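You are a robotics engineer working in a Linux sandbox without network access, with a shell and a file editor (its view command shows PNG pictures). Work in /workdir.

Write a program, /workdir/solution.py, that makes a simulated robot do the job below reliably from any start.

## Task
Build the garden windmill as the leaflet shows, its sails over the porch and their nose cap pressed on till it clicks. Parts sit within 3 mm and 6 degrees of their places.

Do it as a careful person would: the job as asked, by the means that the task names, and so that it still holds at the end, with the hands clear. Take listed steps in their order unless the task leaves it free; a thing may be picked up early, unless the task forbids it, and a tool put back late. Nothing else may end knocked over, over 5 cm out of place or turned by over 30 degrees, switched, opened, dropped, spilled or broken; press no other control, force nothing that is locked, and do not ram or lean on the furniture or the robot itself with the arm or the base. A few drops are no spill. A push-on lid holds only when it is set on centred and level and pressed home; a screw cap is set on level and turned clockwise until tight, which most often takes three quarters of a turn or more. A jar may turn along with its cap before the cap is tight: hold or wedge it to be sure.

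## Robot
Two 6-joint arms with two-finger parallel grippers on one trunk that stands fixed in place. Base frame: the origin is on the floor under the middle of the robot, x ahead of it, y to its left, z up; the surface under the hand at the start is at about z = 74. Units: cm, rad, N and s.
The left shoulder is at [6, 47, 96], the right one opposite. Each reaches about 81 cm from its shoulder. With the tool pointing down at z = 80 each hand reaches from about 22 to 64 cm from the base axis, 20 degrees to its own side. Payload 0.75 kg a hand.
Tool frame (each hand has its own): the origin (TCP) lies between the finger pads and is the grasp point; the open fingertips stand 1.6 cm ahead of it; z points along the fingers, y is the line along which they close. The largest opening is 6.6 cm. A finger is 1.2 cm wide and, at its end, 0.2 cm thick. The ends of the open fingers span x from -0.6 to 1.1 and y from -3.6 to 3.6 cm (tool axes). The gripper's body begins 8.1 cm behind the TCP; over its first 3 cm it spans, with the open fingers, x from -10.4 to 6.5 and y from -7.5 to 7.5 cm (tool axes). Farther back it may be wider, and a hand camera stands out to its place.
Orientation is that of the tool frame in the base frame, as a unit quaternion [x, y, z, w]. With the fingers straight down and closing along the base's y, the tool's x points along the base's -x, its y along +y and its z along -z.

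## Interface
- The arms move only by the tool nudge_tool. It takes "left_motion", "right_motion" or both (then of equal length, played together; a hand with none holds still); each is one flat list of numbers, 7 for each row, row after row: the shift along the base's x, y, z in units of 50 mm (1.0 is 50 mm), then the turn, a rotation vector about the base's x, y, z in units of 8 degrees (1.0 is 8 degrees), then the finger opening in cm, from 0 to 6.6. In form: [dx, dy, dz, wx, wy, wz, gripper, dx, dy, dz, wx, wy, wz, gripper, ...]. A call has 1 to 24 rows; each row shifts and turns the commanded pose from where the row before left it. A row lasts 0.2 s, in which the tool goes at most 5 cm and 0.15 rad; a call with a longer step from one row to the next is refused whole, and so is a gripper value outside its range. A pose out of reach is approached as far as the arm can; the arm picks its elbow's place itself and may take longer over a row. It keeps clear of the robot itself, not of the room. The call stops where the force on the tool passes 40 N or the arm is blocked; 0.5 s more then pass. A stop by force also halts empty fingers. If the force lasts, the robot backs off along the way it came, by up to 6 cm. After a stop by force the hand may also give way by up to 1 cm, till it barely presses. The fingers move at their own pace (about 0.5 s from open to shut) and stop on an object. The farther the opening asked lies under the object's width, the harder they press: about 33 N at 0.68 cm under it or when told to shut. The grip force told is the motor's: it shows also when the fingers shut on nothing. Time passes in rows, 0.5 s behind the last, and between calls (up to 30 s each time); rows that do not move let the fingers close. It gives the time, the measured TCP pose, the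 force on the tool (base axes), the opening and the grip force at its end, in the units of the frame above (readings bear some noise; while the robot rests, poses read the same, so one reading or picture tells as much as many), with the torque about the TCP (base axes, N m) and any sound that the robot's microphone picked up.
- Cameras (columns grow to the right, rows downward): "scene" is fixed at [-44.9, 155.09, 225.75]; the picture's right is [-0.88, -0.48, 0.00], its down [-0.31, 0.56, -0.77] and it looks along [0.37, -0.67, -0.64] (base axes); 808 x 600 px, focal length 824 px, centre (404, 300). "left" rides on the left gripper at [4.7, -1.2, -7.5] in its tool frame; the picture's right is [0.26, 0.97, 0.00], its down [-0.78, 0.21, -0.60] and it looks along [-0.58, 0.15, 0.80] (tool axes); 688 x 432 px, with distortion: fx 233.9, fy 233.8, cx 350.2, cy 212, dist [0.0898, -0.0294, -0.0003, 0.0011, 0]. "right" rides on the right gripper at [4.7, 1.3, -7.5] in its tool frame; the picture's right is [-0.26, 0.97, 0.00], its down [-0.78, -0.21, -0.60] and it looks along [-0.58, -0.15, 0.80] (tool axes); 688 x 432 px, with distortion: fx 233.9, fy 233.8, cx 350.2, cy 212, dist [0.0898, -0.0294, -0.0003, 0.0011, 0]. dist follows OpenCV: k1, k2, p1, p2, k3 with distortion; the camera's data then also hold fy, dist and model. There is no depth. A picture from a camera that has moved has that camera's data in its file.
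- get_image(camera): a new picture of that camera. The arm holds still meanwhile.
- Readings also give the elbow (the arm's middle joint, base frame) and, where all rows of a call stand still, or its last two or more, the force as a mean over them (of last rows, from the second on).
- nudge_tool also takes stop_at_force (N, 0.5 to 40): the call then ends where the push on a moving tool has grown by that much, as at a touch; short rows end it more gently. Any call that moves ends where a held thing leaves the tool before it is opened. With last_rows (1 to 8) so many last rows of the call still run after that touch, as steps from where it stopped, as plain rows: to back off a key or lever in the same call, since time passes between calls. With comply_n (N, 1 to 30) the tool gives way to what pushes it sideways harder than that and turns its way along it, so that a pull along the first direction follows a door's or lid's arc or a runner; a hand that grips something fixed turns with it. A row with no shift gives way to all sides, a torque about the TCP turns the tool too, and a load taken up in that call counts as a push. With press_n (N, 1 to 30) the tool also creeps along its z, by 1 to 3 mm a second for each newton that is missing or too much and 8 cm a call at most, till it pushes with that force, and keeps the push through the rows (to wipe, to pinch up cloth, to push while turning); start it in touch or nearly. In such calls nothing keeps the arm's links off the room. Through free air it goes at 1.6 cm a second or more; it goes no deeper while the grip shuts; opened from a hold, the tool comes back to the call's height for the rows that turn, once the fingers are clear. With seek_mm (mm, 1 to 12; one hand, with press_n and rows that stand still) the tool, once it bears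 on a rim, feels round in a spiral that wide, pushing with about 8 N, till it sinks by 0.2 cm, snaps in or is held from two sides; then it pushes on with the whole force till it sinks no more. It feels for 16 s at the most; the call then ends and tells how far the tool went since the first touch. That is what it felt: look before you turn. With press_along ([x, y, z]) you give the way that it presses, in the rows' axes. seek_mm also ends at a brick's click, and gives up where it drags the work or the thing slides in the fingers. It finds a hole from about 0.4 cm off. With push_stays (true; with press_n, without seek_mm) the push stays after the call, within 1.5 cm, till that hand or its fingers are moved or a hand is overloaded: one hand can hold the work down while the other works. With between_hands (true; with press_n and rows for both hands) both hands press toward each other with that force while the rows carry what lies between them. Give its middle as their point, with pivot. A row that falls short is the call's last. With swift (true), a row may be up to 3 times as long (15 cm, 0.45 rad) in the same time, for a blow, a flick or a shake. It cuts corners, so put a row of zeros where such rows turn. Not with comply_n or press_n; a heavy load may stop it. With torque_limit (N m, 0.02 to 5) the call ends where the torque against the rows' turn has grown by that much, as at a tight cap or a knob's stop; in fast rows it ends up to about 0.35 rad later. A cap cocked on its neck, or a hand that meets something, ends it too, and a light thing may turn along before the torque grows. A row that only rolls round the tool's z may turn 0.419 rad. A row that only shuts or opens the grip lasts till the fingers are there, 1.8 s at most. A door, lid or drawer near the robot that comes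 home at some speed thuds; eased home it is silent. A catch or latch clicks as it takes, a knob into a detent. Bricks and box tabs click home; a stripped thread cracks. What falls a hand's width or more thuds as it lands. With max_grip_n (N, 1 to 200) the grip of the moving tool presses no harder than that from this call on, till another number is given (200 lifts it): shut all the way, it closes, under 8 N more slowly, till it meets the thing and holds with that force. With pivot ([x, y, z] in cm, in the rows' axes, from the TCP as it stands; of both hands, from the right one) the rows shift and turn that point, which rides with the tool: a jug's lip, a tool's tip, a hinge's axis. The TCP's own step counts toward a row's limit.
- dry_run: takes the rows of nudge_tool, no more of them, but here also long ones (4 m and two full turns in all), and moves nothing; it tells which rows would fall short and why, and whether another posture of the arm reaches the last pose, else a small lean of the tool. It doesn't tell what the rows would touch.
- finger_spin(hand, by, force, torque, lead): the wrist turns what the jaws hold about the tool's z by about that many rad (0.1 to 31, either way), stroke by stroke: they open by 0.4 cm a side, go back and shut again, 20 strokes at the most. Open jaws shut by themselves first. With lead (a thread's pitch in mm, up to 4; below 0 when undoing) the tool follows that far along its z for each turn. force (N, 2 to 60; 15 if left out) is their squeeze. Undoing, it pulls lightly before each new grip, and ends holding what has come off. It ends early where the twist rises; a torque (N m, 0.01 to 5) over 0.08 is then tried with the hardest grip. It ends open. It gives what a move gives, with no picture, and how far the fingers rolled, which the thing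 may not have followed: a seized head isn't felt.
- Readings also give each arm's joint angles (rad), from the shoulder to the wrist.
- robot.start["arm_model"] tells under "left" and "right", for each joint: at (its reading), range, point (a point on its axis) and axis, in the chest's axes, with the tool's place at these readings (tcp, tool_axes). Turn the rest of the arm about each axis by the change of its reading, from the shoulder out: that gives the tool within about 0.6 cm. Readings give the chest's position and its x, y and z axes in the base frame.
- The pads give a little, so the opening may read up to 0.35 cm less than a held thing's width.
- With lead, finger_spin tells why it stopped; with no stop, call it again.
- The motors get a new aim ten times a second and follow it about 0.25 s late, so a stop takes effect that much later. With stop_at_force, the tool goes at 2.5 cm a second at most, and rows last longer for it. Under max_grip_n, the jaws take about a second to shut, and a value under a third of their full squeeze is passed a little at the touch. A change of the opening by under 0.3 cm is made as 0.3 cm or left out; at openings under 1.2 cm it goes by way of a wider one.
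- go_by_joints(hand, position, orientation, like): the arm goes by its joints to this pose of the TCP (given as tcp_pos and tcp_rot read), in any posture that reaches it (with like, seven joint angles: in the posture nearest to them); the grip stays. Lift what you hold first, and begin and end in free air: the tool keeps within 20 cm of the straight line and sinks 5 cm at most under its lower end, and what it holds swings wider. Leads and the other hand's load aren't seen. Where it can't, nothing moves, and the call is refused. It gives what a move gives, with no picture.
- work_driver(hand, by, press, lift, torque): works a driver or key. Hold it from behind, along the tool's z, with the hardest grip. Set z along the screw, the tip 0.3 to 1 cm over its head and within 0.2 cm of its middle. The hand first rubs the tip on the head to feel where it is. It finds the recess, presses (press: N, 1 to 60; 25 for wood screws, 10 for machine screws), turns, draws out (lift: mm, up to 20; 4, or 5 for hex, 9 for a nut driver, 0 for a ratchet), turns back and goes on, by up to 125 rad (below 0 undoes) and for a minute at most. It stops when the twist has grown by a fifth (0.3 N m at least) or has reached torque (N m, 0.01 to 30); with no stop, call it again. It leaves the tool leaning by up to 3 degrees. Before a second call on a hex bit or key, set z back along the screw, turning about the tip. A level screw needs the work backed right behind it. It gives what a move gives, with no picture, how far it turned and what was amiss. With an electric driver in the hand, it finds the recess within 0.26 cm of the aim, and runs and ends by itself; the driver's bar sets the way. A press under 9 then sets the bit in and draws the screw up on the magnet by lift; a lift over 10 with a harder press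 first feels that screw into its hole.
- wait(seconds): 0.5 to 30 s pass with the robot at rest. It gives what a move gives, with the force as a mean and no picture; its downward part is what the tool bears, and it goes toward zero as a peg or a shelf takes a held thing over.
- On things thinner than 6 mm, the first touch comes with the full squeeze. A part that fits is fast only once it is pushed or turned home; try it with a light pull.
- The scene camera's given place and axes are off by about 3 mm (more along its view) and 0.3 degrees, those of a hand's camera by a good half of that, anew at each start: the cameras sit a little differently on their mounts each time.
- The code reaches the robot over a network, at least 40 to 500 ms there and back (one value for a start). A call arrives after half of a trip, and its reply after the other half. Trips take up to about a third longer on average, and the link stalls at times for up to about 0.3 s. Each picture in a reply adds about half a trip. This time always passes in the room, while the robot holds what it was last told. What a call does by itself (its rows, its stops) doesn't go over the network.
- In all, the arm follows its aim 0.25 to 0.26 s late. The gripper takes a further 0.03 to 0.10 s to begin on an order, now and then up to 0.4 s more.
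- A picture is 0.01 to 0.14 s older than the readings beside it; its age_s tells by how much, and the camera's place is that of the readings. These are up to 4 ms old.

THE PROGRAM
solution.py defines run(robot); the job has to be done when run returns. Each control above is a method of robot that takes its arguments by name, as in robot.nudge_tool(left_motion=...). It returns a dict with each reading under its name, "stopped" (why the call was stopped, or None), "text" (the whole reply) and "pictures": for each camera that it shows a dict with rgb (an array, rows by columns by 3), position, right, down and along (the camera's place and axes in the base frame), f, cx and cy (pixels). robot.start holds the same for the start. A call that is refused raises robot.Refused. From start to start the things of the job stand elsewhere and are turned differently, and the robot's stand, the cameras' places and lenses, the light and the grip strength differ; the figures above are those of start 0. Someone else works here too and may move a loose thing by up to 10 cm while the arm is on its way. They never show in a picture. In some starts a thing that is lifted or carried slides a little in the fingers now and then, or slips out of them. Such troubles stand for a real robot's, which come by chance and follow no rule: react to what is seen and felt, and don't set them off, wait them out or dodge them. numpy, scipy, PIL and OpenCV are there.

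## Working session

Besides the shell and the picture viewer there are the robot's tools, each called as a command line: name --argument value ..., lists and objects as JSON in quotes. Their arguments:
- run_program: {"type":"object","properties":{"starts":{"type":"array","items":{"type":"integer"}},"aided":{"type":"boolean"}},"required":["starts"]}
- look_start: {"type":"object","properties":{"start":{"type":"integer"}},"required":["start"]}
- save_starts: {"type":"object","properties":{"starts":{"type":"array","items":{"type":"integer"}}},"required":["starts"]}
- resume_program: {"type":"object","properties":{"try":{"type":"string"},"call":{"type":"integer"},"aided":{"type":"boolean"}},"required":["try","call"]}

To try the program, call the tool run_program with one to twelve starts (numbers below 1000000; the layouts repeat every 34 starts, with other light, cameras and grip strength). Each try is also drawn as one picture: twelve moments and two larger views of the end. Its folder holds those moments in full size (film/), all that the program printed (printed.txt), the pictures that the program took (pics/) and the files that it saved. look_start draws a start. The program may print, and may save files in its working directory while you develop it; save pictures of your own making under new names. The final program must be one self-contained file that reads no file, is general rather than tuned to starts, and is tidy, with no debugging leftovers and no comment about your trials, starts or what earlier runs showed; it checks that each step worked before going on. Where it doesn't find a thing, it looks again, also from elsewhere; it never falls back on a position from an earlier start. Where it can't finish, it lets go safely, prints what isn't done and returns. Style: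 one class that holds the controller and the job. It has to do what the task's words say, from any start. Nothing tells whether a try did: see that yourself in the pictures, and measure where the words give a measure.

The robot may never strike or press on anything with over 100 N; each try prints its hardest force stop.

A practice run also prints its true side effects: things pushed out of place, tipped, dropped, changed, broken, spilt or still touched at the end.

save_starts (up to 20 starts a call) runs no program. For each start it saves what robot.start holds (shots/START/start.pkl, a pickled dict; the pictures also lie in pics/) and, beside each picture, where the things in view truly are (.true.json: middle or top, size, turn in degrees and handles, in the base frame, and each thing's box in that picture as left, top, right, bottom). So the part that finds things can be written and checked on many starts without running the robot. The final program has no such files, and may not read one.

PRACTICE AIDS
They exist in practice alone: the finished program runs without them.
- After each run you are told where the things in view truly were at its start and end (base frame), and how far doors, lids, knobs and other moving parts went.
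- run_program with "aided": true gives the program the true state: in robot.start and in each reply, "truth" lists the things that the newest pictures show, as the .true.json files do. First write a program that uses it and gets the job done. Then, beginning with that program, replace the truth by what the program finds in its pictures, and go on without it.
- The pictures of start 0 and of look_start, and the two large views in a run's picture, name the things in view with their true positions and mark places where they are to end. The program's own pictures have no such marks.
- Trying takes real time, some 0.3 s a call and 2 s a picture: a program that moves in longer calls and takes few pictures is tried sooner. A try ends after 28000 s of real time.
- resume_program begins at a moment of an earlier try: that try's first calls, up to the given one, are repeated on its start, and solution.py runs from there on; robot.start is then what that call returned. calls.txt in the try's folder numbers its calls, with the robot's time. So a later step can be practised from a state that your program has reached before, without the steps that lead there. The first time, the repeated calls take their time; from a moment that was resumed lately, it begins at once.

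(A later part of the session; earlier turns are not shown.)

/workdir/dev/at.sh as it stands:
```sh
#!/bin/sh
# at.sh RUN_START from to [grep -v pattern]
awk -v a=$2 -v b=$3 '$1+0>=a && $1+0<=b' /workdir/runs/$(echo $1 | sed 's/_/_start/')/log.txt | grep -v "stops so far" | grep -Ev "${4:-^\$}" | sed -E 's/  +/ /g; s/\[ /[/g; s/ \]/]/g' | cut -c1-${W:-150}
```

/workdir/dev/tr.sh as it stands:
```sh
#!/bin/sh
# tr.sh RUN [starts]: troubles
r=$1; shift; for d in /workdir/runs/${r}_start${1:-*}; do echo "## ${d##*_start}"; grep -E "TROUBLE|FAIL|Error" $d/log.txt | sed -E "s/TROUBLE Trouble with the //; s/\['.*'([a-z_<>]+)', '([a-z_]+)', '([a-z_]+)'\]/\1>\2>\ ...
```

run_program --starts '[261,262,263,264,265,266,267,268,269,270,271,272]'

```text
start 261: the program ran to its end; ended at 1459 s after 1167 calls; force stops 0; side effects: none; picture: runs/061_start261/film.png
truly, at the start (base frame, cm): windmill foot middle [41.7, -1.7, 77.6], turned 160.0 degrees; porch middle [21.8, -25.7, 75.9], turned 11.0 degrees; stage deck middle [47.5, 23.6, 75.6], turned -90.0 degrees; white railing middle [24.4, 21.8, 76.6], turned -79.0 degrees; white railing middle [25.7, 14.9, 76.6], turned -79.0 degrees; white railing middle [27.8, 22.4, 76.6], turned -79.0 degrees; white railing middle [29.1, 15.5, 76.6], turned -79.0 degrees; white railing middle [31.1, 23.0, 76.6], turned -79.0 degrees; white railing middle [32.4, 16.1, 76.6], turned -79.0 degrees; white railing middle [34.5, 23.7, 76.6], turned -79.0 degrees; white railing middle [35.8, 16.8, 76.6], turned -79.0 degrees; large thatched storey middle [49.6, 46.0, 76.9], turned 27.0 degrees; medium thatched storey middle [32.8, 48.8, 76.8], turned 14.0 degrees; small thatched storey middle [27.7, 34.3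, 76.7], turned 7.0 degrees; green cap floor middle [29.8, -17.1, 75.3], turned -82.0 degrees; windshaft middle [30.5, -39.9, 80.0], turned -77.0 degrees
truly, at the end (base frame, cm): windmill foot middle [30.0, -1.0, 77.6], turned 42.0 degrees; stage deck middle [30.0, -1.0, 81.4], turned -137.0 degrees; white railing middle [35.2, -6.6, 82.2], turned 43.0 degrees; white railing middle [37.7, -1.3, 82.2], turned 88.0 degrees; white railing middle [35.6, 4.2, 82.2], turned -47.0 degrees; white railing middle [30.3, 6.7, 82.2], turned 178.0 degrees; white railing middle [24.7, 4.6, 82.2], turned 43.0 degrees; white railing middle [22.3, -0.7, 82.2], turned -92.0 degrees; white railing middle [24.4, -6.2, 82.2], turned 133.0 degrees; white railing middle [29.8, -8.6, 82.2], turned 178.0 degrees; large thatched storey middle [30.1, -1.0, 84.5], turned -137.0 degrees; medium thatched storey middle [30.1, -1.0, 88.8], turned 43.0 degrees; small thatched storey middle [30.1, -1.0, 92.9], turned -138.0 degrees; green cap floor middle [30.1, -1.0, 95.5], turned 42.0 degrees; windshaft middle [31.8, -2.8, 96.8], turned 42.0 degrees; cap roof middle [30.1, -1.0, 98.0], turned 41.0 degrees
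The windmill is built and its nose cap has clicked.

start 262: the program ran to its end; ended at 1548 s after 1198 calls; force stops 0; side effects: none; picture: runs/061_start262/film.png
truly, at the start (base frame, cm): windmill foot middle [61.5, -12.1, 77.6], turned 106.0 degrees; porch middle [38.8, -15.5, 75.9], turned -87.0 degrees; stage deck middle [57.4, 6.7, 75.6], turned 13.0 degrees; white railing middle [28.1, 1.0, 76.6], turned -84.0 degrees; white railing middle [28.8, -5.9, 76.6], turned -84.0 degrees; white railing middle [31.4, 1.4, 76.6], turned -84.0 degrees; white railing middle [32.2, -5.5, 76.6], turned -84.0 degrees; white railing middle [34.8, 1.8, 76.6], turned -84.0 degrees; white railing middle [35.6, -5.2, 76.6], turned -84.0 degrees; white railing middle [38.2, 2.2, 76.6], turned -84.0 degrees; white railing middle [39.0, -4.8, 76.6], turned -84.0 degrees; large thatched storey middle [60.0, 28.4, 76.9], turned -71.0 degrees; medium thatched storey middle [38.3, 24.9, 76.8], turned -148.0 degrees; small thatched storey middle [36.3, 13.4, 76.7], turned 94.0 degrees; green cap floor middle [48.6, -16.9, 75.3], turned 26.0 degrees; windshaft middle [45.5, -59.5, 80.0], turned -97.0 degrees
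truly, at the end (base frame, cm): windmill foot middle [36.3, -19.2, 77.6], turned 1.0 degrees; stage deck middle [36.3, -19.2, 81.4], turned 1.0 degrees; white railing middle [36.4, -26.9, 82.2], turned 1.0 degrees; white railing middle [41.8, -24.6, 82.2], turned -134.0 degrees; white railing middle [44.0, -19.0, 82.2], turned -89.0 degrees; white railing middle [41.6, -13.6, 82.2], turned -44.0 degrees; white railing middle [36.2, -11.5, 82.2], turned -179.0 degrees; white railing middle [30.8, -13.9, 82.2], turned 46.0 degrees; white railing middle [28.6, -19.4, 82.2], turned 91.0 degrees; white railing middle [31.0, -24.8, 82.2], turned -44.0 degrees; large thatched storey middle [36.3, -19.2, 84.5], turned -179.0 degrees; medium thatched storey middle [36.3, -19.2, 88.8], turned 92.0 degrees; small thatched storey middle [36.3, -19.2, 92.9], turned 91.0 degrees; green cap floor middle [36.3, -19.1, 95.5], turned 1.0 degrees; cap roof middle [36.2, -19.2, 98.0], turned 1.0 degrees; cream sail pair middle [36.3, -24.4, 96.8], turned -180.0 degrees
The windmill is built and its nose cap has clicked.

start 263: the program ran to its end; ended at 1594 s after 1064 calls; force stops 0; side effects: none; picture: runs/061_start263/film.png
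truly, at the start (base frame, cm): windmill foot middle [43.3, -5.7, 77.6], turned -90.0 degrees; porch middle [60.4, -5.6, 75.9], turned 91.0 degrees; stage deck middle [53.7, 22.4, 75.6], turned -72.0 degrees; white railing middle [29.9, 16.4, 76.6], turned -87.0 degrees; white railing middle [30.2, 9.4, 76.6], turned -87.0 degrees; white railing middle [33.3, 16.6, 76.6], turned -87.0 degrees; white railing middle [33.6, 9.6, 76.6], turned -87.0 degrees; white railing middle [36.7, 16.7, 76.6], turned -87.0 degrees; white railing middle [37.0, 9.7, 76.6], turned -87.0 degrees; white railing middle [40.1, 16.9, 76.6], turned -87.0 degrees; white railing middle [40.4, 9.9, 76.6], turned -87.0 degrees; large thatched storey middle [56.6, 42.6, 76.9], turned 102.0 degrees; medium thatched storey middle [44.6, 40.5, 76.8], turned 3.0 degrees; small thatched storey middle [30.1, 28.9, 76.7], turned -141.0 degrees; green cap floor middle [59.6, -44.2, 75.3], turned 22.0 degrees; windshaft middle [50.3, -42.8, 80.0], turned -80.0 degrees
truly, at the end (base frame, cm): windmill foot middle [39.3, -6.5, 77.6], turned 0.0 degrees; stage deck middle [39.3, -6.5, 81.4], turned -179.0 degrees; white railing middle [39.4, -14.2, 82.2], turned -179.0 degrees; white railing middle [44.8, -11.9, 82.2], turned -134.0 degrees; white railing middle [47.0, -6.4, 82.2], turned -90.0 degrees; white railing middle [44.6, -1.0, 82.2], turned 135.0 degrees; white railing middle [39.2, 1.2, 82.2], turned -179.0 degrees; white railing middle [33.8, -1.1, 82.2], turned -134.0 degrees; white railing middle [31.6, -6.6, 82.2], turned 91.0 degrees; white railing middle [33.9, -12.0, 82.2], turned -44.0 degrees; large thatched storey middle [39.3, -6.5, 84.5], turned 90.0 degrees; medium thatched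 storey middle [39.3, -6.5, 88.8], turned 0.0 degrees; small thatched storey middle [39.3, -6.5, 92.9], turned -90.0 degrees; green cap floor middle [39.3, -6.4, 95.5], turned 0.0 degrees; cap roof middle [39.3, -6.5, 98.0], turned 0.0 degrees; cream sail pair middle [39.3, -11.7, 96.8], turned -2.0 degrees
The windmill is built and its nose cap has clicked.

start 264: the program ran to its end; ended at 1857 s after 1330 calls; force stops 0; side effects: none; picture: runs/061_start264/film.png
truly, at the start (base frame, cm): windmill foot middle [55.1, 1.9, 77.6], turned -81.0 degrees; porch middle [38.5, -1.2, 75.9], turned -132.0 degrees; stage deck middle [57.5, 24.0, 75.6], turned 8.0 degrees; white railing middle [29.5, 17.9, 76.6], turned -65.0 degrees; white railing middle [32.4, 11.5, 76.6], turned -65.0 degrees; white railing middle [32.6, 19.3, 76.6], turned -65.0 degrees; white railing middle [35.5, 13.0, 76.6], turned -65.0 degrees; white railing middle [35.6, 20.7, 76.6], turned -65.0 degrees; white railing middle [38.6, 14.4, 76.6], turned -65.0 degrees; white railing middle [38.7, 22.2, 76.6], turned -65.0 degrees; white railing middle [41.7, 15.8, 76.6], turned -65.0 degrees; large thatched storey middle [55.7, 50.4, 76.9], turned -42.0 degrees; medium thatched storey middle [39.8, 35.7, 76.8], turned -71.0 degrees; small thatched storey middle [35.4, 51.0, 76.7], turned -146.0 degrees; green cap floor middle [40.1, -17.8, 75.3], turned 92.0 degrees; windshaft middle [42.5, -29.1, 80.0], turned -63.0 degrees
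truly, at the end (base frame, cm): windmill foot middle [36.7, -0.8, 77.6], turned 20.0 degrees; stage deck middle [36.7, -0.7, 81.4], turned -70.0 degrees; white railing middle [33.5, -7.7, 82.2], turned 156.0 degrees; white railing middle [29.5, -3.4, 82.2], turned -70.0 degrees; white railing middle [29.7, 2.5, 82.2], turned 66.0 degrees; white railing middle [34.0, 6.5, 82.2], turned -160.0 degrees; white railing middle [39.9, 6.2, 82.2], turned -25.0 degrees; white railing middle [43.9, 1.9, 82.2], turned -69.0 degrees; white railing middle [43.5, -3.9, 82.2], turned 65.0 degrees; large thatched storey middle [36.7, -0.7, 84.5], turned -70.0 degrees; medium thatched storey middle [36.7, -0.7, 88.8], turned 110.0 degrees; small thatched storey middle [36.8, -0.8, 92.9], turned 21.0 degrees; green cap floor middle [36.7, -0.7, 95.5], turned 21.0 degrees; cap roof middle [36.7, -0.8, 98.0], turned 21.0 degrees; cream sail pair middle [38.6, -5.7, 96.8], turned -160.0 degrees; red sail pair middle [39.0, -6.8, 96.8], turned -61.0 degrees
Not done, or not seen in place: deck, railing 2.

start 265: the program ran to its end; ended at 1398 s after 1136 calls; force stops 0; side effects: none; picture: runs/061_start265/film.png
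truly, at the start (base frame, cm): windmill foot middle [55.1, -3.9, 77.6], turned 118.0 degrees; porch middle [41.7, -5.3, 75.9], turned 34.0 degrees; stage deck middle [57.3, 19.8, 75.6], turned -93.0 degrees; white railing middle [29.4, 19.0, 76.6], turned -77.0 degrees; white railing middle [31.0, 12.2, 76.6], turned -77.0 degrees; white railing middle [32.7, 19.8, 76.6], turned -77.0 degrees; white railing middle [34.3, 13.0, 76.6], turned -77.0 degrees; white railing middle [36.0, 20.6, 76.6], turned -77.0 degrees; white railing middle [37.6, 13.8, 76.6], turned -77.0 degrees; white railing middle [39.3, 21.4, 76.6], turned -77.0 degrees; white railing middle [40.9, 14.6, 76.6], turned -77.0 degrees; large thatched storey middle [68.5, 38.6, 76.9], turned 133.0 degrees; medium thatched storey middle [49.9, 41.9, 76.8], turned -29.0 degrees; small thatched storey middle [33.0, 34.6, 76.7], turned 26.0 degrees; green cap floor middle [35.5, -19.5, 75.3], turned -24.0 degrees; windshaft middle [40.7, -42.5, 80.0], turned -88.0 degrees
truly, at the end (base frame, cm): windmill foot middle [36.5, -0.5, 77.6], turned 2.0 degrees; stage deck middle [36.5, -0.5, 81.4], turned -176.0 degrees; white railing middle [31.4, -6.3, 82.2], turned 139.0 degrees; white railing middle [28.8, -1.0, 82.2], turned -86.0 degrees; white railing middle [30.7, 4.6, 82.2], turned 49.0 degrees; white railing middle [36.0, 7.2, 82.2], turned -176.0 degrees; white railing middle [41.5, 5.3, 82.2], turned -41.0 degrees; white railing middle [44.1, 0.0, 82.2], turned 93.0 degrees; white railing middle [42.2, -5.6, 82.2], turned -131.0 degrees; large thatched storey middle [36.5, -0.5, 84.5], turned -177.0 degrees; medium thatched storey middle [36.5, -0.5, 88.8], turned 3.0 degrees; small thatched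 storey middle [36.5, -0.5, 92.9], turned -177.0 degrees; green cap floor middle [36.5, -0.4, 95.5], turned 2.0 degrees; cap roof middle [36.6, -0.5, 98.0], turned 1.0 degrees; cream sail pair middle [36.7, -5.7, 96.8], turned 0.0 degrees; red sail pair middle [36.8, -6.9, 96.8], turned -86.0 degrees
The windmill is built and its nose cap has clicked.

start 266: the program ran to its end; ended at 1383 s after 1040 calls; force stops 0; side effects: none; picture: runs/061_start266/film.png
truly, at the start (base frame, cm): windmill foot middle [36.1, -10.9, 77.6], turned 1.0 degrees; porch middle [41.2, 0.7, 75.9], turned -57.0 degrees; stage deck middle [52.7, 9.7, 75.6], turned -88.0 degrees; white railing middle [26.5, 17.4, 76.6], turned -88.0 degrees; white railing middle [26.7, 10.4, 76.6], turned -88.0 degrees; white railing middle [29.9, 17.5, 76.6], turned -88.0 degrees; white railing middle [30.1, 10.5, 76.6], turned -88.0 degrees; white railing middle [33.3, 17.6, 76.6], turned -88.0 degrees; white railing middle [33.5, 10.6, 76.6], turned -88.0 degrees; white railing middle [36.7, 17.7, 76.6], turned -88.0 degrees; white railing middle [36.9, 10.7, 76.6], turned -88.0 degrees; large thatched storey middle [58.7, 26.8, 76.9], turned -157.0 degrees; medium thatched storey middle [42.7, 31.0, 76.8], turned -57.0 degrees; small thatched storey middle [29.7, 28.4, 76.7], turned -113.0 degrees; green cap floor middle [33.5, -24.2, 75.3], turned -88.0 degrees; windshaft middle [34.6, -45.7, 80.0], turned -107.0 degrees
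truly, at the end (base frame, cm): windmill foot middle [33.5, -7.0, 77.6], turned 32.0 degrees; stage deck middle [33.4, -6.9, 81.4], turned -148.0 degrees; white railing middle [31.6, -14.5, 82.2], turned 167.0 degrees; white railing middle [26.9, -11.0, 82.2], turned 122.0 degrees; white railing middle [26.0, -5.2, 82.2], turned 77.0 degrees; white railing middle [29.4, -0.4, 82.2], turned 32.0 degrees; white railing middle [35.2, 0.5, 82.2], turned 167.0 degrees; white railing middle [40.0, -2.9, 82.2], turned 122.0 degrees; white railing middle [40.9, -8.7, 82.2], turned 77.0 degrees; large thatched storey middle [33.4, -6.9, 84.5], turned -148.0 degrees; medium thatched storey middle [33.4, -6.9, 88.8], turned 32.0 degrees; small thatched storey middle [33.4, -7.0, 92.9], turned 123.0 degrees; green cap floor middle [33.3, -6.9, 95.5], turned 34.0 degrees; cap roof middle [33.4, -6.9, 98.0], turned 34.0 degrees; cream sail pair middle [36.2, -11.3, 96.8], turned -147.0 degrees; red sail pair middle [36.8, -12.4, 96.8], turned -77.0 degrees
The windmill is built and its nose cap has clicked.

start 267: the program ran to its end; ended at 1322 s after 1089 calls; force stops 1, the hardest at 40 N; side effects: none; picture: runs/061_start267/film.png
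truly, at the start (base frame, cm): windmill foot middle [54.4, -13.9, 77.6], turned -162.0 degrees; porch middle [31.1, -9.4, 75.9], turned 159.0 degrees; stage deck middle [60.1, 8.2, 75.6], turned -166.0 degrees; white railing middle [36.6, 11.6, 76.6], turned -101.0 degrees; white railing middle [35.2, 4.8, 76.6], turned -101.0 degrees; white railing middle [39.9, 11.0, 76.6], turned -101.0 degrees; white railing middle [38.6, 4.1, 76.6], turned -101.0 degrees; white railing middle [43.3, 10.3, 76.6], turned -101.0 degrees; white railing middle [41.9, 3.5, 76.6], turned -101.0 degrees; white railing middle [46.6, 9.7, 76.6], turned -101.0 degrees; white railing middle [45.2, 2.8, 76.6], turned -101.0 degrees; large thatched storey middle [68.3, 26.8, 76.9], turned 78.0 degrees; medium thatched storey middle [55.8, 25.7, 76.8], turned -158.0 degrees; small thatched storey middle [33.4, 25.7, 76.7], turned -104.0 degrees; green cap floor middle [38.2, -18.0, 75.3], turned -86.0 degrees; windshaft middle [37.9, -55.6, 80.0], turned -121.0 degrees
truly, at the end (base frame, cm): windmill foot middle [40.0, -12.9, 77.6], turned -130.0 degrees; porch middle [35.7, -9.1, 77.3], turned -130.0 degrees; stage deck middle [40.1, -12.9, 81.4], turned -130.0 degrees; white railing middle [39.3, -5.2, 82.2], turned -175.0 degrees; white railing middle [44.9, -6.9, 82.2], turned 140.0 degrees; white railing middle [47.7, -12.1, 82.2], turned -85.0 degrees; white railing middle [46.0, -17.7, 82.2], turned -130.0 degrees; white railing middle [40.8, -20.5, 82.2], turned -174.0 degrees; white railing middle [35.1, -18.8, 82.2], turned -40.0 degrees; white railing middle [32.4, -13.6, 82.2], turned -84.0 degrees; white railing middle [34.1, -8.0, 82.2], turned -129.0 degrees; large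 thatched storey middle [40.1, -12.9, 84.5], turned 50.0 degrees; medium thatched storey middle [40.1, -12.9, 88.8], turned -130.0 degrees; small thatched storey middle [40.1, -12.9, 92.9], turned -40.0 degrees; green cap floor middle [40.2, -13.0, 95.5], turned -130.0 degrees; cap roof middle [40.1, -13.0, 98.0], turned -130.0 degrees
The windmill is built and its nose cap has clicked.

start 268: the program ran to its end; ended at 1761 s after 1254 calls; force stops 0; side effects: none; picture: runs/061_start268/film.png
truly, at the start (base frame, cm): windmill foot middle [46.6, -9.2, 77.6], turned -103.0 degrees; porch middle [47.7, -24.6, 75.9], turned -41.0 degrees; stage deck middle [58.7, 11.6, 75.6], turned -109.0 degrees; white railing middle [35.0, 16.5, 76.6], turned -100.0 degrees; white railing middle [33.8, 9.6, 76.6], turned -100.0 degrees; white railing middle [38.4, 15.9, 76.6], turned -100.0 degrees; white railing middle [37.1, 9.0, 76.6], turned -100.0 degrees; white railing middle [41.7, 15.3, 76.6], turned -100.0 degrees; white railing middle [40.5, 8.4, 76.6], turned -100.0 degrees; white railing middle [45.1, 14.7, 76.6], turned -100.0 degrees; white railing middle [43.8, 7.8, 76.6], turned -100.0 degrees; large thatched storey middle [71.6, 31.3, 76.9], turned 83.0 degrees; medium thatched storey middle [45.8, 35.2, 76.8], turned 75.0 degrees; small thatched storey middle [39.3, 26.0, 76.7], turned -87.0 degrees; green cap floor middle [26.0, -12.4, 75.3], turned -102.0 degrees; windshaft middle [38.9, -55.4, 80.0], turned -105.0 degrees
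truly, at the end (base frame, cm): windmill foot middle [33.9, -7.5, 77.6], turned -4.0 degrees; porch middle [33.5, -13.2, 77.3], turned -4.0 degrees; stage deck middle [34.0, -7.4, 81.4], turned 176.0 degrees; white railing middle [28.1, -12.5, 82.2], turned 131.0 degrees; white railing middle [26.3, -6.9, 82.2], turned 85.0 degrees; white railing middle [29.0, -1.5, 82.2], turned 41.0 degrees; white railing middle [34.6, 0.3, 82.2], turned -5.0 degrees; white railing middle [39.8, -2.4, 82.2], turned -49.0 degrees; white railing middle [41.6, -8.0, 82.2], turned -94.0 degrees; white railing middle [39.0, -13.3, 82.2], turned -139.0 degrees; white railing middle [33.3, -15.1, 82.2], turned -5.0 degrees; large thatched storey middle [34.0, -7.4, 84.5], turned -4.0 degrees; medium thatched storey middle [34.0, -7.5, 88.8], turned 86.0 degrees; small thatched storey middle [34.0, -7.5, 92.9], turned 85.0 degrees; green cap floor middle [34.0, -7.4, 95.5], turned -5.0 degrees; cap roof middle [33.9, -7.4, 98.0], turned -5.0 degrees
The windmill is built and its nose cap has clicked.

start 269: the program ran to its end; ended at 1753 s after 1278 calls; force stops 0; side effects: none; picture: runs/061_start269/film.png
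truly, at the start (base frame, cm): windmill foot middle [52.1, -9.1, 77.6], turned -179.0 degrees; porch middle [38.9, -1.3, 75.9], turned -177.0 degrees; stage deck middle [58.2, 16.0, 75.6], turned 109.0 degrees; white railing middle [32.3, 20.0, 76.6], turned -80.0 degrees; white railing middle [33.6, 13.1, 76.6], turned -80.0 degrees; white railing middle [35.7, 20.6, 76.6], turned -80.0 degrees; white railing middle [36.9, 13.7, 76.6], turned -80.0 degrees; white railing middle [39.0, 21.2, 76.6], turned -80.0 degrees; white railing middle [40.2, 14.4, 76.6], turned -80.0 degrees; white railing middle [42.3, 21.8, 76.6], turned -80.0 degrees; white railing middle [43.6, 15.0, 76.6], turned -80.0 degrees; large thatched storey middle [61.3, 36.6, 76.9], turned -25.0 degrees; medium thatched storey middle [44.6, 39.9, 76.8], turned -39.0 degrees; small thatched storey middle [31.7, 36.6, 76.7], turned 41.0 degrees; green cap floor middle [31.0, -20.3, 75.3], turned -111.0 degrees; windshaft middle [34.3, -40.9, 80.0], turned -74.0 degrees
truly, at the end (base frame, cm): windmill foot middle [36.0, -0.6, 77.6], turned 0.0 degrees; stage deck middle [36.0, -0.6, 81.4], turned 91.0 degrees; white railing middle [30.7, -6.1, 82.2], turned 136.0 degrees; white railing middle [28.3, -0.6, 82.2], turned -89.0 degrees; white railing middle [30.5, 4.8, 82.2], turned 46.0 degrees; white railing middle [35.9, 7.1, 82.2], turned -179.0 degrees; white railing middle [41.4, 5.0, 82.2], turned 136.0 degrees; white railing middle [43.7, -0.5, 82.2], turned 91.0 degrees; white railing middle [41.5, -5.9, 82.2], turned -134.0 degrees; white railing middle [36.1, -8.3, 82.2], turned 1.0 degrees; large thatched storey middle [36.0, -0.6, 84.5], turned -89.0 degrees; medium thatched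 storey middle [36.1, -0.6, 88.8], turned 91.0 degrees; small thatched storey middle [36.1, -0.6, 92.9], turned -179.0 degrees; green cap floor middle [36.1, -0.5, 95.5], turned 0.0 degrees; cap roof middle [36.1, -0.6, 98.0], turned 0.0 degrees; cream sail pair middle [36.1, -5.8, 96.8], turned 179.0 degrees
The windmill is built and its nose cap has clicked.

start 270: the program ran to its end; ended at 1455 s after 1100 calls; force stops 0; side effects: none; picture: runs/061_start270/film.png
truly, at the start (base frame, cm): windmill foot middle [50.9, 4.9, 77.6], turned 106.0 degrees; porch middle [36.0, -1.6, 75.9], turned -109.0 degrees; stage deck middle [50.1, 23.4, 75.6], turned -82.0 degrees; white railing middle [23.8, 24.8, 76.6], turned -82.0 degrees; white railing middle [24.8, 17.8, 76.6], turned -82.0 degrees; white railing middle [27.2, 25.2, 76.6], turned -82.0 degrees; white railing middle [28.2, 18.3, 76.6], turned -82.0 degrees; white railing middle [30.5, 25.7, 76.6], turned -82.0 degrees; white railing middle [31.5, 18.8, 76.6], turned -82.0 degrees; white railing middle [33.9, 26.2, 76.6], turned -82.0 degrees; white railing middle [34.9, 19.3, 76.6], turned -82.0 degrees; large thatched storey middle [48.4, 44.7, 76.9], turned 17.0 degrees; medium thatched storey middle [32.1, 49.2, 76.8], turned 2.0 degrees; small thatched storey middle [27.8, 34.3, 76.7], turned -90.0 degrees; green cap floor middle [35.7, -11.4, 75.3], turned -164.0 degrees; windshaft middle [43.2, -41.1, 80.0], turned -106.0 degrees
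truly, at the end (base frame, cm): windmill foot middle [34.0, 5.3, 77.6], turned 4.0 degrees; stage deck middle [34.0, 5.3, 81.4], turned 3.0 degrees; white railing middle [28.9, -0.5, 82.2], turned 138.0 degrees; white railing middle [26.3, 4.9, 82.2], turned -87.0 degrees; white railing middle [28.2, 10.4, 82.2], turned -132.0 degrees; white railing middle [33.5, 13.0, 82.2], turned 3.0 degrees; white railing middle [39.1, 11.0, 82.2], turned -41.0 degrees; white railing middle [41.7, 5.7, 82.2], turned 93.0 degrees; white railing middle [34.5, -2.4, 82.2], turned -177.0 degrees; large thatched storey middle [34.0, 5.3, 84.5], turned -177.0 degrees; medium thatched storey middle [34.0, 5.3, 88.8], turned -176.0 degrees; small thatched storey middle [34.0, 5.3, 92.9], turned 94.0 degrees; green cap floor middle [34.0, 5.3, 95.5], turned 4.0 degrees; cap roof middle [34.0, 5.3, 98.0], turned 4.0 degrees; cream sail pair middle [34.4, 0.1, 96.8], turned 4.0 degrees; red sail pair middle [34.5, -1.1, 96.8], turned -103.0 degrees
The windmill is built and its nose cap has clicked.

start 271: the program ran to its end; ended at 1592 s after 1018 calls; force stops 0; side effects: none; picture: runs/061_start271/film.png
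truly, at the start (base frame, cm): windmill foot middle [48.9, -1.4, 77.6], turned -71.0 degrees; porch middle [31.1, -1.9, 75.9], turned 40.0 degrees; stage deck middle [55.5, 20.1, 75.6], turned -171.0 degrees; white railing middle [23.5, 19.0, 76.6], turned -89.0 degrees; white railing middle [23.7, 12.0, 76.6], turned -89.0 degrees; white railing middle [26.9, 19.0, 76.6], turned -89.0 degrees; white railing middle [27.1, 12.0, 76.6], turned -89.0 degrees; white railing middle [30.3, 19.1, 76.6], turned -89.0 degrees; white railing middle [30.5, 12.1, 76.6], turned -89.0 degrees; white railing middle [33.7, 19.2, 76.6], turned -89.0 degrees; white railing middle [33.9, 12.2, 76.6], turned -89.0 degrees; large thatched storey middle [48.4, 40.4, 76.9], turned 39.0 degrees; medium thatched storey middle [36.2, 35.9, 76.8], turned -71.0 degrees; small thatched storey middle [25.0, 38.8, 76.7], turned 95.0 degrees; green cap floor middle [34.9, -20.0, 75.3], turned -169.0 degrees; windshaft middle [42.6, -43.7, 80.0], turned -48.0 degrees
truly, at the end (base frame, cm): windmill foot middle [41.6, -0.1, 77.6], turned -19.0 degrees; porch middle [39.8, -5.5, 77.3], turned -19.0 degrees; stage deck middle [41.6, -0.1, 81.4], turned 162.0 degrees; white railing middle [34.8, -3.6, 82.2], turned -63.0 degrees; white railing middle [34.3, 2.3, 82.2], turned 72.0 degrees; white railing middle [38.0, 6.8, 82.2], turned -153.0 degrees; white railing middle [43.9, 7.2, 82.2], turned 162.0 degrees; white railing middle [48.4, 3.4, 82.2], turned 117.0 degrees; white railing middle [49.0, -2.4, 82.2], turned -108.0 degrees; white railing middle [45.2, -6.9, 82.2], turned 27.0 degrees; white railing middle [39.2, -7.4, 82.2], turned -18.0 degrees; large thatched storey middle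 [41.6, -0.1, 84.5], turned 162.0 degrees; medium thatched storey middle [41.6, -0.1, 88.8], turned 163.0 degrees; small thatched storey middle [41.6, -0.1, 92.9], turned -108.0 degrees; green cap floor middle [41.7, 0.0, 95.5], turned -20.0 degrees; cap roof middle [41.6, 0.0, 98.0], turned -20.0 degrees
The windmill is built and its nose cap has clicked.

start 272: the program ran to its end; ended at 1410 s after 1278 calls; force stops 0; side effects: none; picture: runs/061_start272/film.png
truly, at the start (base frame, cm): windmill foot middle [47.8, -4.8, 77.6], turned -94.0 degrees; porch middle [58.6, 7.4, 75.9], turned -173.0 degrees; stage deck middle [51.1, 18.5, 75.6], turned -86.0 degrees; white railing middle [28.9, 18.7, 76.6], turned -89.0 degrees; white railing middle [29.1, 11.7, 76.6], turned -89.0 degrees; white railing middle [32.3, 18.8, 76.6], turned -89.0 degrees; white railing middle [32.5, 11.8, 76.6], turned -89.0 degrees; white railing middle [35.7, 18.9, 76.6], turned -89.0 degrees; white railing middle [35.9, 11.9, 76.6], turned -89.0 degrees; white railing middle [39.1, 19.0, 76.6], turned -89.0 degrees; white railing middle [39.3, 12.0, 76.6], turned -89.0 degrees; large thatched storey middle [59.3, 39.0, 76.9], turned -27.0 degrees; medium thatched storey middle [46.0, 34.9, 76.8], turned 79.0 degrees; small thatched storey middle [30.8, 38.8, 76.7], turned -144.0 degrees; green cap floor middle [30.9, -6.6, 75.3], turned 108.0 degrees; windshaft middle [37.3, -43.5, 80.0], turned -79.0 degrees
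truly, at the end (base frame, cm): windmill foot middle [33.2, -4.1, 77.6], turned -1.0 degrees; stage deck middle [33.2, -4.1, 81.4], turned -180.0 degrees; white railing middle [27.8, -9.6, 82.2], turned 135.0 degrees; white railing middle [25.5, -4.2, 82.2], turned -90.0 degrees; white railing middle [27.7, 1.3, 82.2], turned 45.0 degrees; white railing middle [33.1, 3.6, 82.2], turned -180.0 degrees; white railing middle [38.6, 1.4, 82.2], turned 135.0 degrees; white railing middle [40.9, -4.1, 82.2], turned 91.0 degrees; white railing middle [38.7, -9.6, 82.2], turned 45.0 degrees; white railing middle [33.2, -11.8, 82.2], turned -180.0 degrees; large thatched storey middle [33.2, -4.1, 84.5], turned -90.0 degrees; medium thatched storey middle [33.3, -4.1, 88.8], turned -90.0 degrees; small thatched storey middle [33.3, -4.1, 92.9], turned 0.0 degrees; green cap floor middle [33.3, -4.1, 95.5], turned -1.0 degrees; cap roof middle [33.3, -4.1, 98.0], turned -2.0 degrees; cream sail pair middle [33.2, -9.3, 96.8], turned 179.0 degrees
The windmill is built and its nose cap has clicked.
```

```bash
cd /workdir; dev/tr.sh 061 | cut -c1-200; grep -H LAG runs/061_start*/log.txt | awk '{print $4}' | sort -n | tail -8; grep -c LAG runs/061_start*/log.txt | tr '\n' ' '
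```

```text
## 261
## 262
278 deck: the move was cut short (stopped in row 5 (left hand): the held thing left the tool; the commanded pose is now the measured one). drive>check>check_move
## 263
## 264
926 red: the move was cut short (stopped in row 18 (right hand): the held thing left the tool; the commanded pose is now the measured one). drive>check>check_move
938 red: no hand can turn the red over. ['advance', 'turn_over']
1008 red: the red does not sit right. carry>deliver>confirm
1218 railing 2: no hand can take the railing 2 to its place. ['advance'] 1227 1238 1249 1259 1269 1279 1289 1299 1309 1319 1329
## 265
## 266
742 cream: the cream is not where it was. carry>take>reach_for
## 267
160 foot: the move was cut short (stopped in row 4 (right hand): the force on the tool passed its limit at 40 N (the readings are from after the stop); the commanded pose
## 268
## 269
## 270
899 red: the red is not where it was. carry>take>reach_for
## 271
## 272
0.64
0.65
0.67
0.68
0.75
0.80
4.09
32.14
runs/061_start261/log.txt:2 runs/061_start262/log.txt:1 runs/061_start263/log.txt:1 runs/061_start264/log.txt:3 runs/061_start265/log.txt:2 runs/061_start266/log.txt:0 runs/061_start267/log.txt:1 runs/061_start268/log.txt:0 runs/061_start269/log.txt:0 runs/061_start270/log.txt:0 runs/061_start271/log.txt:0 runs/061_start272/log.txt:1 
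```

```bash
cd /workdir && grep -n "=====\|TROUBLE\|unseen\|review\|upset rail\|left rail" runs/061_start264/log.txt | cut -d: -f2- | cut -c1-130 | sed -n 1,75p
```

```text
26 ===== site cpu 15
169 ===== porch cpu 45
195 ===== deck cpu 46
231 ===== railing 1 cpu 50
280 left railing 1 True [ 0.01 -0.08  0.   -0.03 -0.    0.  ]
280 ===== railing 1 cpu 56
315 left railing 1 True [-0.04  0.02 -0.01 -0.   -0.    0.  ]
315 ===== railing 8 cpu 62
355 left railing 8 True [ 0.01  0.04 -0.01  0.01  0.    0.  ]
355 ===== railing 2 cpu 68
371 upset railing 2 0.30 [-0.24  0.08 -0.08  0.02  0.03 -0.01] 36.94
426 left railing 2 True [-0.02  0.03 -0.03  0.01 -0.01  0.  ]
426 ===== railing 7 cpu 77
486 left railing 7 True [ 0.02 -0.06 -0.02 -0.03 -0.   -0.01]
486 ===== railing 3 cpu 84
523 left railing 3 True [-0.02  0.04 -0.02  0.01  0.    0.01]
523 ===== railing 6 cpu 89
568 left railing 6 True [-0.05  0.06 -0.03  0.02  0.01  0.01]
568 ===== railing 4 cpu 94
605 left railing 4 True [-0.03  0.05 -0.01  0.    0.    0.  ]
605 ===== railing 5 cpu 99
645 left railing 5 True [ 0.02 -0.05 -0.03 -0.    0.    0.  ]
652 unseen []
652 ===== large cpu 107
682 ===== medium cpu 109
709 ===== small cpu 110
740 ===== floor cpu 112
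785 ===== shaft cpu 118
815 ===== roof cpu 120
846 ===== cream cpu 124
914 ===== red cpu 136
926 TROUBLE Trouble with the red: the move was cut short (stopped in row 18 (right hand): the held thing left the tool; the comman
938 ===== red cpu 142
938 TROUBLE Trouble with the red: no hand can turn the red over. ['advance', 'turn_over']
945 ===== red cpu 148
978 ===== red cpu 157
1008 review red -2
1008 TROUBLE Trouble with the red: the red does not sit right. ['advance', 'turn_over', 'carry', 'deliver', 'confirm']
1019 review red 2
1019 ===== red cpu 167
1076 ===== nose cpu 175
1160 ===== finial cpu 186
1193 unseen ['porch', 'railing 2', 'roof', 'nose', 'finial']
1197 review porch 2
1201 review railing 2 2
1208 review roof 2
1214 review nose 2
1218 review finial 2
1218 ===== railing 2 cpu 197
1218 TROUBLE Trouble with the railing 2: no hand can take the railing 2 to its place. ['advance']
1223 review deck 2
1227 review railing 2 2
1227 ===== railing 2 cpu 202
1227 TROUBLE Trouble with the railing 2: no hand can take the railing 2 to its place. ['advance']
1233 review deck 2
1238 review railing 2 2
1238 ===== railing 2 cpu 206
1238 TROUBLE Trouble with the railing 2: no hand can take the railing 2 to its place. ['advance']
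1244 review deck 2
1249 review railing 2 2
1249 ===== railing 2 cpu 210
1249 TROUBLE Trouble with the railing 2: no hand can take the railing 2 to its place. ['advance']
1255 review deck 2
1259 review railing 2 2
1259 ===== railing 2 cpu 214
1259 TROUBLE Trouble with the railing 2: no hand can take the railing 2 to its place. ['advance']
1264 review deck 2
1269 review railing 2 2
1269 ===== railing 2 cpu 218
1269 TROUBLE Trouble with the railing 2: no hand can take the railing 2 to its place. ['advance']
1275 review deck 2
1279 review railing 2 2
1279 ===== railing 2 cpu 221
1279 TROUBLE Trouble with the railing 2: no hand can take the railing 2 to its place. ['advance']
1285 review deck 2
```

```bash
cd /workdir && python dev/ends.py 061 264; cat src/b_models.py | sed -n 150,244p
```

```text
                 "white", 2, [post(5.4, 0.5, 0, 3.2)], grips)


def storey_model(width, height, window):
    body = lathe(8, (width, 0), (width - 1.2, height - 0.01))
    windows = around(4, [(box(-window / 2, window / 2, 0.25 - width / 2, -2, 1.35, 1.35 + 1.19 * window), "slab")])
    return pegged([(body, "thatch")] + windows, height - 0.01, "pale", 4, [body])


def floor_model():
    base = post(5.8, 7.8, 0, 1.8)
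    cheeks = [box(0.5, 1.85, -2.06, 2.94, 1.8, 2.6), box(1.12, 1.85, -2.94, -2.06, 1.8, 2.6),
              box(0.5, 1.85, -3.4, -2.94, 1.8, 2.6)]
    return model([(base, "green"), (box(-1.85, 1.85, 2.94, 3.4, 1.8, 2.6), "pale"),
                  (box(-2.4, 2.4, -3.95, -3.8, 0.33, 1.47), "white")] + mirrored([(cheek, "pale") for cheek in cheeks]),
                 "green", 1, [base, post(3.7, 6.8, 1.8, 2.6)], grip(BY_X, 3.7, 1.98, LEANS))


def shaft_model():
    pieces = [post(0.8, 1.6, 0, 7.6), post(2, 1.6, 5.0, 5.7), stub(0.8, 1.2, 7.6, 8.8), stub(0.6, 0.9, 8.8, 10.0),
              lathe(12, (0.47, 10.0), (0.47, 10.7), (0.25, 10.88))]
    return model([(piece, "iron") for piece in pieces], "iron", 2,
                 grips=grip(BY_X, 0.8, 6.6, (50, -50, 60, -60, 70, -70) + LEANS[:9]))


def roof_model():
    def arch(radius):
        return [(radius * np.cos(a), 1.2 + radius * np.sin(a)) for a in np.linspace(0, np.pi, 13)]

    body = prism([(-2.91, 0), (2.91, 0)] + arch(2.91), -3.9, 3.9)
    gable = [(prism(arch(2.48), -3.92, -3.8), "white")] + mirrored([(box(0.5, 1.95, -3.92, -3.8, 0, 1.2), "white")])
    holes = [(box(-0.5, 0.5, -3.93, -3.8, 0, 1.68), "hole"),
             (prism([(-0.35, 3), (0.35, 3), (-0.35, 4.08), (0.35, 4.08), (0, 4.12)], -0.45, 0.25), "hole")]
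    return model([(body, "tar")] + gable + holes, "tar", 1, [body], grip(BY_X, 5.8, 0.5, LEANS))


def sails_model(cloth, hole_x, hole_y):
    arm = [(box(hole_x / 2, 1.4, -1.4, 1.4, 0, 1.2), "green"),
           (box(-hole_x / 2, hole_x / 2, hole_y / 2, 1.4, 0, 1.2), "green"),
           (box(1.4, 11.6, -0.33, 0.33, 0, 0.6), "green"), (box(3.2, 11.54, -3.39, -0.33, 0.25, 0.4), cloth)]
    arm += [(box(x - 0.105, x + 0.105, -3.35, -0.33, 0, 0.25), "white") for x in np.linspace(3.36, 11.4, 4)]
    blade = box(3.2, 11.55, -3.4, -0.33, 0, 0.39)
    bulk = [post(2.8, 2.8, 0, 1.2), post(23.2, 0.66, 0, 0.6), blade, blade * (-1, -1, 1)]
    from_behind = grip(BY_X, 2.8, 0.2, (125, -137), at=(0, 1.15), spare=0.9, cost=3)
    from_behind += grip(BY_Y, 2.8, 0.55, (180, 165, -165, 150, -150))
    return model(around(2, arm), cloth, 2, bulk,
                 grip(BY_Y, 2.8, 0.25, LEANS) + grip(BY_X, 2.8, 0.72, LEANS, cost=0.4) + from_behind)


def finial_model():
    ball = lathe(12, *[(1.19 * np.cos(a), 3.21 + 0.59 * np.sin(a)) for a in np.arange(-75, 80, 30) * DEG])
    pieces = [lathe(12, (0.3, 0), (0.56, 0.18), (0.56, 1.1)), lathe(12, (1.37, 1.1), (1.37, 2.4), (0.95, 2.6)), ball]
    return model([(piece, "red") for piece in pieces], "red", 24,
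                 [lathe(8, (0.56, 0), (0.56, 1.1)), lathe(8, (1.4, 1.1), (1.4, 2.4), (1.1, 3.8))],
                 grip(range(0, 360, 15), 1.4, 1.45, LEANS + (75, -75, 90, -90)))


def nose_model():
    return model([(lathe(20, (1.99, 0), (1.99, 1.33), (1.2, 1.64), (0.3, 1.72)), "yellow")], "yellow", 24,
                 [lathe(8, (2, 0), (2, 1.7))], grip(range(0, 360, 15), 2.0, 0.3, LEANS[:11]))


SAILS = ["cream", "red"]
RAILINGS = [f"railing {k + 1}" for k in range(8)]
RACK_PLACES = [move(x, 3.4 * row - 5.1, 1.0) for row in range(4) for x in (-3.5, 3.5)]
RACK = [(post(14, 12.4, 0, 1.0), "rack")] + [(box(-6.75, 6.75, y + 0.31 * side, y + 0.67 * side, 1.0, 1.7), "rack")
                                             for y in (-5.1, -1.7, 1.7, 5.1) for side in (1, -1)]
BLOCK = [(post(6, 5, 0, 3.2), "block"), (box(-3, 3, -7.5, -2.5, 0, 2), "block"),
         (box(-0.35, 0.35, -5.85, -5.15, 1.9, 2.01), "hole")]
BOARD = apply(spin(X, -29 * DEG), post(42, 0.02, 0, 30.2))
MODELS = dict(
    foot=foot_model(), porch=porch_model(), deck=deck_model(), **dict.fromkeys(RAILINGS, railing_model()),
    large=storey_model(9.2, 4.4, 1.35), medium=storey_model(8.0, 4.2, 1.17),
    small=storey_model(6.8, 4.0, 1.0), floor=floor_model(), shaft=shaft_model(), roof=roof_model(),
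    cream=sails_model("cream", 0.85, 1.27), red=sails_model("red", 0.96, 0.66),
    finial=finial_model(), nose=nose_model(), rack=model(RACK, "rack", 2, [post(14, 12.4, 0, 1.7)]),
    block=model(BLOCK, "block"),
    leaflet=model([(BOARD, "paper")], "paper", 1, [np.vstack([BOARD, BOARD * (1, 1, 0)])]))
# The cap is the roof as it is held behind the finial, to steady the mill.
MODELS["cap"] = Bag(bulk=MODELS["roof"].bulk, grips=grip(BY_X, 5.8, 0.3, LEANS, at=(0, 1.5)))
TOPPLED = dict.fromkeys(SAILS, [move(z=1.2) @ spin(X, np.pi)]) | dict.fromkeys(RAILINGS, [PRONE])
TOPPLED["finial"] = [move(-1.9, 0, 0.685) @ spin(Y, np.pi / 2)]
ON_EDGE = move(0, -1, 3.3) @ spin(X, 66 * DEG)  # sails that are let go like this sink on their back


def laden(name, seats):
    """One model for a thing and the parts that sit on it in these seats."""
    poses, shapes = {name: np.eye(4)}, list(MODELS[name].shapes)
    for other, seat in seats.items():
        poses[other], thing = poses[seat.on] @ seat.pose, MODELS[other]
        solids = thing.bulk if other in RAILINGS else thing
        shapes += [(apply(poses[other], corners), paint) for corners, paint in solids.shapes]
    return model(shapes, thing.key) if seats else MODELS[name]
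```

View /workdir/tmp/a.png

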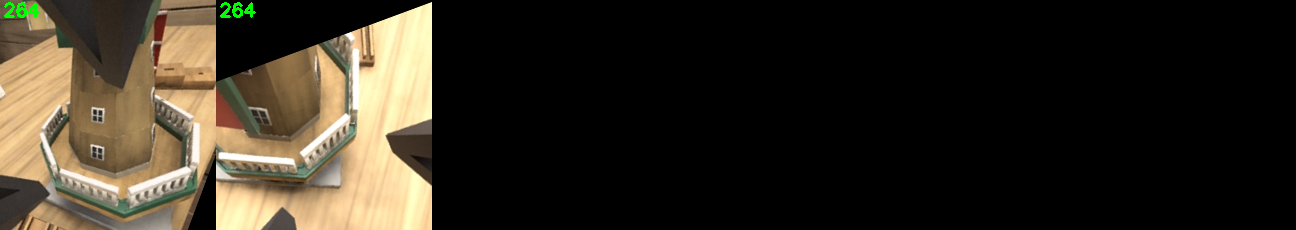

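```bash
cd /workdir && W=200 dev/at.sh 061_264 1186 1202 "head pan\|cand" ; cat dev/lean2.py; cat dev/show.py
```

```text
1186 look right red:60 cre:54 roo:60 nos:63 fin:65
1186 left finial True [0.03 0.02 -0.05 0.01 0.01 -0.02]
1190 look left cre:75 rac:63 dec:53 foo:42 lar:64 med:50 flo:65 sma:56 red:54 rai6:54 rai5:40 rai7:51 rai8:53 rai4:59 rai2:54 rai3:47
1193 look right dec:49 cre:87 foo:32 lar:62 med:64 red:57 rac:41 sma:38 rai8:48 rai1:48 rai4:43 rai7:51 rai3:47 rai2:59 rai6:48 por:20
1193 unseen ['porch', 'railing 2', 'roof', 'nose', 'finial']
1195 look right rac:61 foo:29 por:57 dec:64 lar:33 rai2:55 cre:39 rai1:53 med:41 sma:64 flo:67 roo:18 rai4:51 rai3:45 rai7:26 rai8:35 red:71
1197 look right foo:30 por:51 cre:53 dec:65 lar:19 rai1:58 med:27 rai8:67 red:74 rai4:5 rai2:41 rai6:18 rai3:14 rai7:60
1197 review porch 2
1199 look right rac:52 blo:74 foo:18 rai2:49 red:75 dec:52 cre:56 med:48 sma:39 lar:58 flo:58 rai3:33 rai5:24 rai4:51 rai1:55 nos:72 rai7:28 por:41
1201 look right foo:35 rai2:67 cre:54 dec:56 red:61 lar:40 med:53 rai1:63 flo:62 por:60 roo:70 rai8:59 rai6:26 rai4:44 rai7:45 rai3:50
1201 review railing 2 2
"""lean2.py RUN_START name from to: lean-only wide-prior fits"""
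exec(open('/workdir/dev/lib.py').read())
def lean(w,v,n,S=(.04,.05,.04,.08,.005,.01)):
    fit=max([fit_body(v,w.scene_of(v,n),np.diag(np.square(S)),w.random) for _ in range(2)],key=lambda f:support(f) if f else 0)
    if not fit: return None
    P=untwist(inv(w.pose_of('deck')@SEATS[n].pose)@w.pose_of(n)@twist(fit.step)); h=np.array([0,1,0,-3.2,0,0])
    sig=np.sqrt(h@inv(np.diag(np.square(S)**-1.)+0.1*fit.information)@h)
    return h@P,sig,fit
if __name__=='__main__' and len(sys.argv)>2:
    d='/workdir/runs/'+sys.argv[1].replace('_','_start'); n=sys.argv[2].replace('-',' ')
    for f in sorted(glob.glob(d+'/v*.pkl')):
        if int(sys.argv[3])<=int(f[-8:-4])<=int(sys.argv[4]):
            w,v=saved(f)
            if n in v.q and (r:=lean(w,v,n)) and len(r[2].weights)>30:
                print('%d%s:%+.2f~%.2f(%d>%d)'%(int(f[-8:-4]),v.hand[0],r[0],r[1],v.q[n]*100,r[2].quality*100),end=' ')
import cv2,numpy as np,pickle,sys,glob,os
# show.py run cols scale crop|- calls...   (call with suffix r = raw)
run,cols,sc,crop=sys.argv[1],int(sys.argv[2]),float(sys.argv[3]),sys.argv[4]
box=np.array([0,0,688,432] if crop=='-' else [190,40,510,300] if crop=='c' else list(map(int,crop.split(','))))
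ims=[]
for a in sys.argv[5:]:
    if '_' in a: run=a; continue
    f='/workdir/runs/%s/v%04d'%(run.replace('_','_start'),int(a.rstrip('r')))
    im=cv2.resize(cv2.imread(f+'.jpg')[box[1]:box[3],box[0]:box[2]],None,fx=sc,fy=sc,interpolation=cv2.INTER_CUBIC if sc>1 else cv2.INTER_AREA)
    if os.path.exists(f+'.pkl') and a[-1]!='r':
        for n,uv,q in pickle.load(open(f+'.pkl','rb'))['pts']:
            for p in (uv-box[:2]+.5)*sc-.5: cv2.circle(im,tuple(int(round(v*16)) for v in p),10 if sc<1.5 else 14,(255,255,0) if q>.22 else (255,0,255),-1,cv2.LINE_AA,4)
    cv2.putText(im,run[4:]+':'+a,(3,16),0,.6,(0,255,0),2); ims.append(im)
while len(ims)%cols: ims.append(ims[0]*0)
cv2.imwrite('/workdir/tmp/a.png',np.vstack([np.hstack(ims[i:i+cols]) for i in range(0,len(ims),cols)]))
```

```bash
cd /workdir && python dev/lean2.py 061_264 railing-2 420 1240; echo; sed -n 140,150p src/b_models.py; grep -n "SEATS\b" src/d_vision.py src/b_models.py src/e_belief.py src/a_geom.py | head
```

```text
420l:+0.40~0.07(25>19) 425l:+0.03~0.02(45>46) 426r:-0.04~0.06(51>52) 429l:+0.06~0.12(42>44) 433l:-0.03~0.11(53>55) 436l:+0.16~0.14(39>44) 438l:+0.01~0.17(49>52) 441r:+0.01~0.14(34>19) 442l:+0.03~0.15(58>56) 446r:-0.01~0.14(32>19) 450r:-0.04~0.15(33>17) 454r:-0.01~0.13(37>20) 457r:-0.10~0.15(29>17) 460r:-0.00~0.14(34>16) 466r:+0.02~0.15(41>13) 470r:-0.01~0.17(34>11) 473r:-0.01~0.17(37>11) 476r:-0.04~0.16(31>13) 479r:-0.01~0.15(39>15) 486r:-0.02~0.16(34>13) 490l:+0.00~0.08(59>60) 494l:+0.00~0.11(66>64) 502r:+0.04~0.07(42>43) 507r:+0.03~0.06(47>47) 510r:+0.04~0.06(48>48) 513r:+0.03~0.06(51>50) 516r:+0.02~0.06(50>50) 522l:+0.01~0.03(62>63) 523r:+0.04~0.06(48>48) 536l:+0.05~0.10(42>41) 538r:-0.02~0.04(48>55) 539l:+0.03~0.11(40>40) 543r:-0.02~0.04(44>50) 547r:-0.02~0.04(47>51) 551r:-0.01~0.04(47>48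) 555r:-0.01~0.04(48>48) 558r:-0.01~0.04(47>47) 561r:-0.02~0.04(53>55) 567l:+0.03~0.06(36>36) 568r:-0.01~0.04(51>53) 571l:-0.00~0.08(62>63) 582r:-0.01~0.04(46>49) 587r:-0.02~0.04(46>46) 591r:-0.01~0.04(47>48) 595r:-0.01~0.04(45>46) 598r:-0.01~0.04(48>50) 605r:-0.01~0.04(48>47) 608l:+0.02~0.08(52>51) 618l:-0.00~0.04(49>48) 620r:-0.02~0.02(82>83) 621l:-0.01~0.04(48>48) 625r:-0.02~0.02(85>87) 626l:+0.02~0.13(36>32) 629r:-0.02~0.02(85>86) 630l:+0.01~0.11(39>40) 632r:-0.02~0.02(84>84) 635r:-0.02~0.02(83>85) 638r:-0.02~0.02(84>84) 644l:+0.01~0.03(48>48) 645r:-0.02~0.02(84>85) 648l:+0.00~0.03(51>49) 652r:+0.01~0.05(44>44) 682l:+0.02~0.06(46>47) 709l:-0.02~0.07(61>60) 740l:+0.01~0.09(49>51) 784r:-0.02~0.07(57>69) 845r:-0.03~0.07(51>50) 948r:+0.34~0.04(35>77) 952r:+0.35~0.03(27>72) 954r:+0.34~0.04(29>74) 956r:+0.31~0.05(40>75) 1035l:+0.36~0.10(22>40) 1040l:+0.36~0.11(24>39) 1044l:+0.35~0.10(24>38) 1048l:+0.35~0.10(24>40) 1051l:+0.37~0.10(24>40) 1054l:+0.35~0.10(25>39) 1057l:+0.34~0.10(27>40) 1060l:+0.35~0.11(33>33) 1063l:+0.35~0.10(28>42) 1066l:+0.34~0.10(33>38) 1069l:+0.35~0.10(35>37) 1093r:+0.37~0.08(39>54) 1098r:-0.14~0.09(45>61) 1112r:-0.13~0.07(58>59) 1138r:+0.37~0.05(39>49) 1149r:+0.35~0.07(23>44) 1153r:+0.38~0.07(31>40) 1157r:+0.37~0.08(35>42) 1193r:+0.35~0.04(59>59) 1195r:+0.36~0.07(55>55) 1197r:+0.35~0.08(41>41) 1199r:+0.33~0.07(49>49) 1201r:+0.35~0.05(67>69) 1206r:+0.39~0.08(45>45) 1214r:+0.34~0.07(52>54) 1223r:+0.35~0.04(51>51) 1225r:+0.34~0.04(63>62) 1227r:+0.35~0.03(53>51) 1233r:+0.40~0.06(50>52) 1236r:+0.33~0.04(64>63) 1238r:+0.34~0.07(51>51) 
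                  [lathe(8, (16.6, 0), (16.6, 1.57)), plinth])


def railing_model():
    balusters = [(post(0.42, 0.37, 1.1, 2.62) + (0.82 * k, 0, 0), "white") for k in range(-3, 4)]
    grips = grip(BY_Y, 0.5, 2.1, LEANS[:9]) + grip(BY_X, 5.4, 2.6, LEANS[:9], spare=0.8, cost=12)
    grips += grip(BY_Y, 0.5, 2.4, FLAT, cost=20) + grip(BY_X, 5.4, 2.4, FLAT, spare=0.8, cost=21.5)
    lying = grip(BY_X, 5.4, 0.17, LEANS[:9], (0, -1.1), 1.2, 24) + grip(BY_Y, 3.2, 0.17, LEANS, cost=24)
    grips += [changed(some, pose=spin(Z, turn) @ inv(PRONE) @ some.pose) for some in lying for turn in (0, np.pi)]
    return model([(stub(5.4, 0.5, -1.1, 0) * (1, 1, -1), "white"), (post(5.4, 0.48, 2.62, 3.2), "white")] + balusters,
                 "white", 2, [post(5.4, 0.5, 0, 3.2)], grips)
src/e_belief.py:24:SEATS = dict(
src/e_belief.py:173:        return name in self.parts and self.parts[name].seat is SEATS.get(name, False)
src/e_belief.py:178:        return name in SEATS and self.pose_of(name)[Z, 3] > TABLE + highest
src/e_belief.py:510:        perched = fallen and self.locate_fallen(views, thing, known[name].pose, self.seat_pose(SEATS[name]))
```

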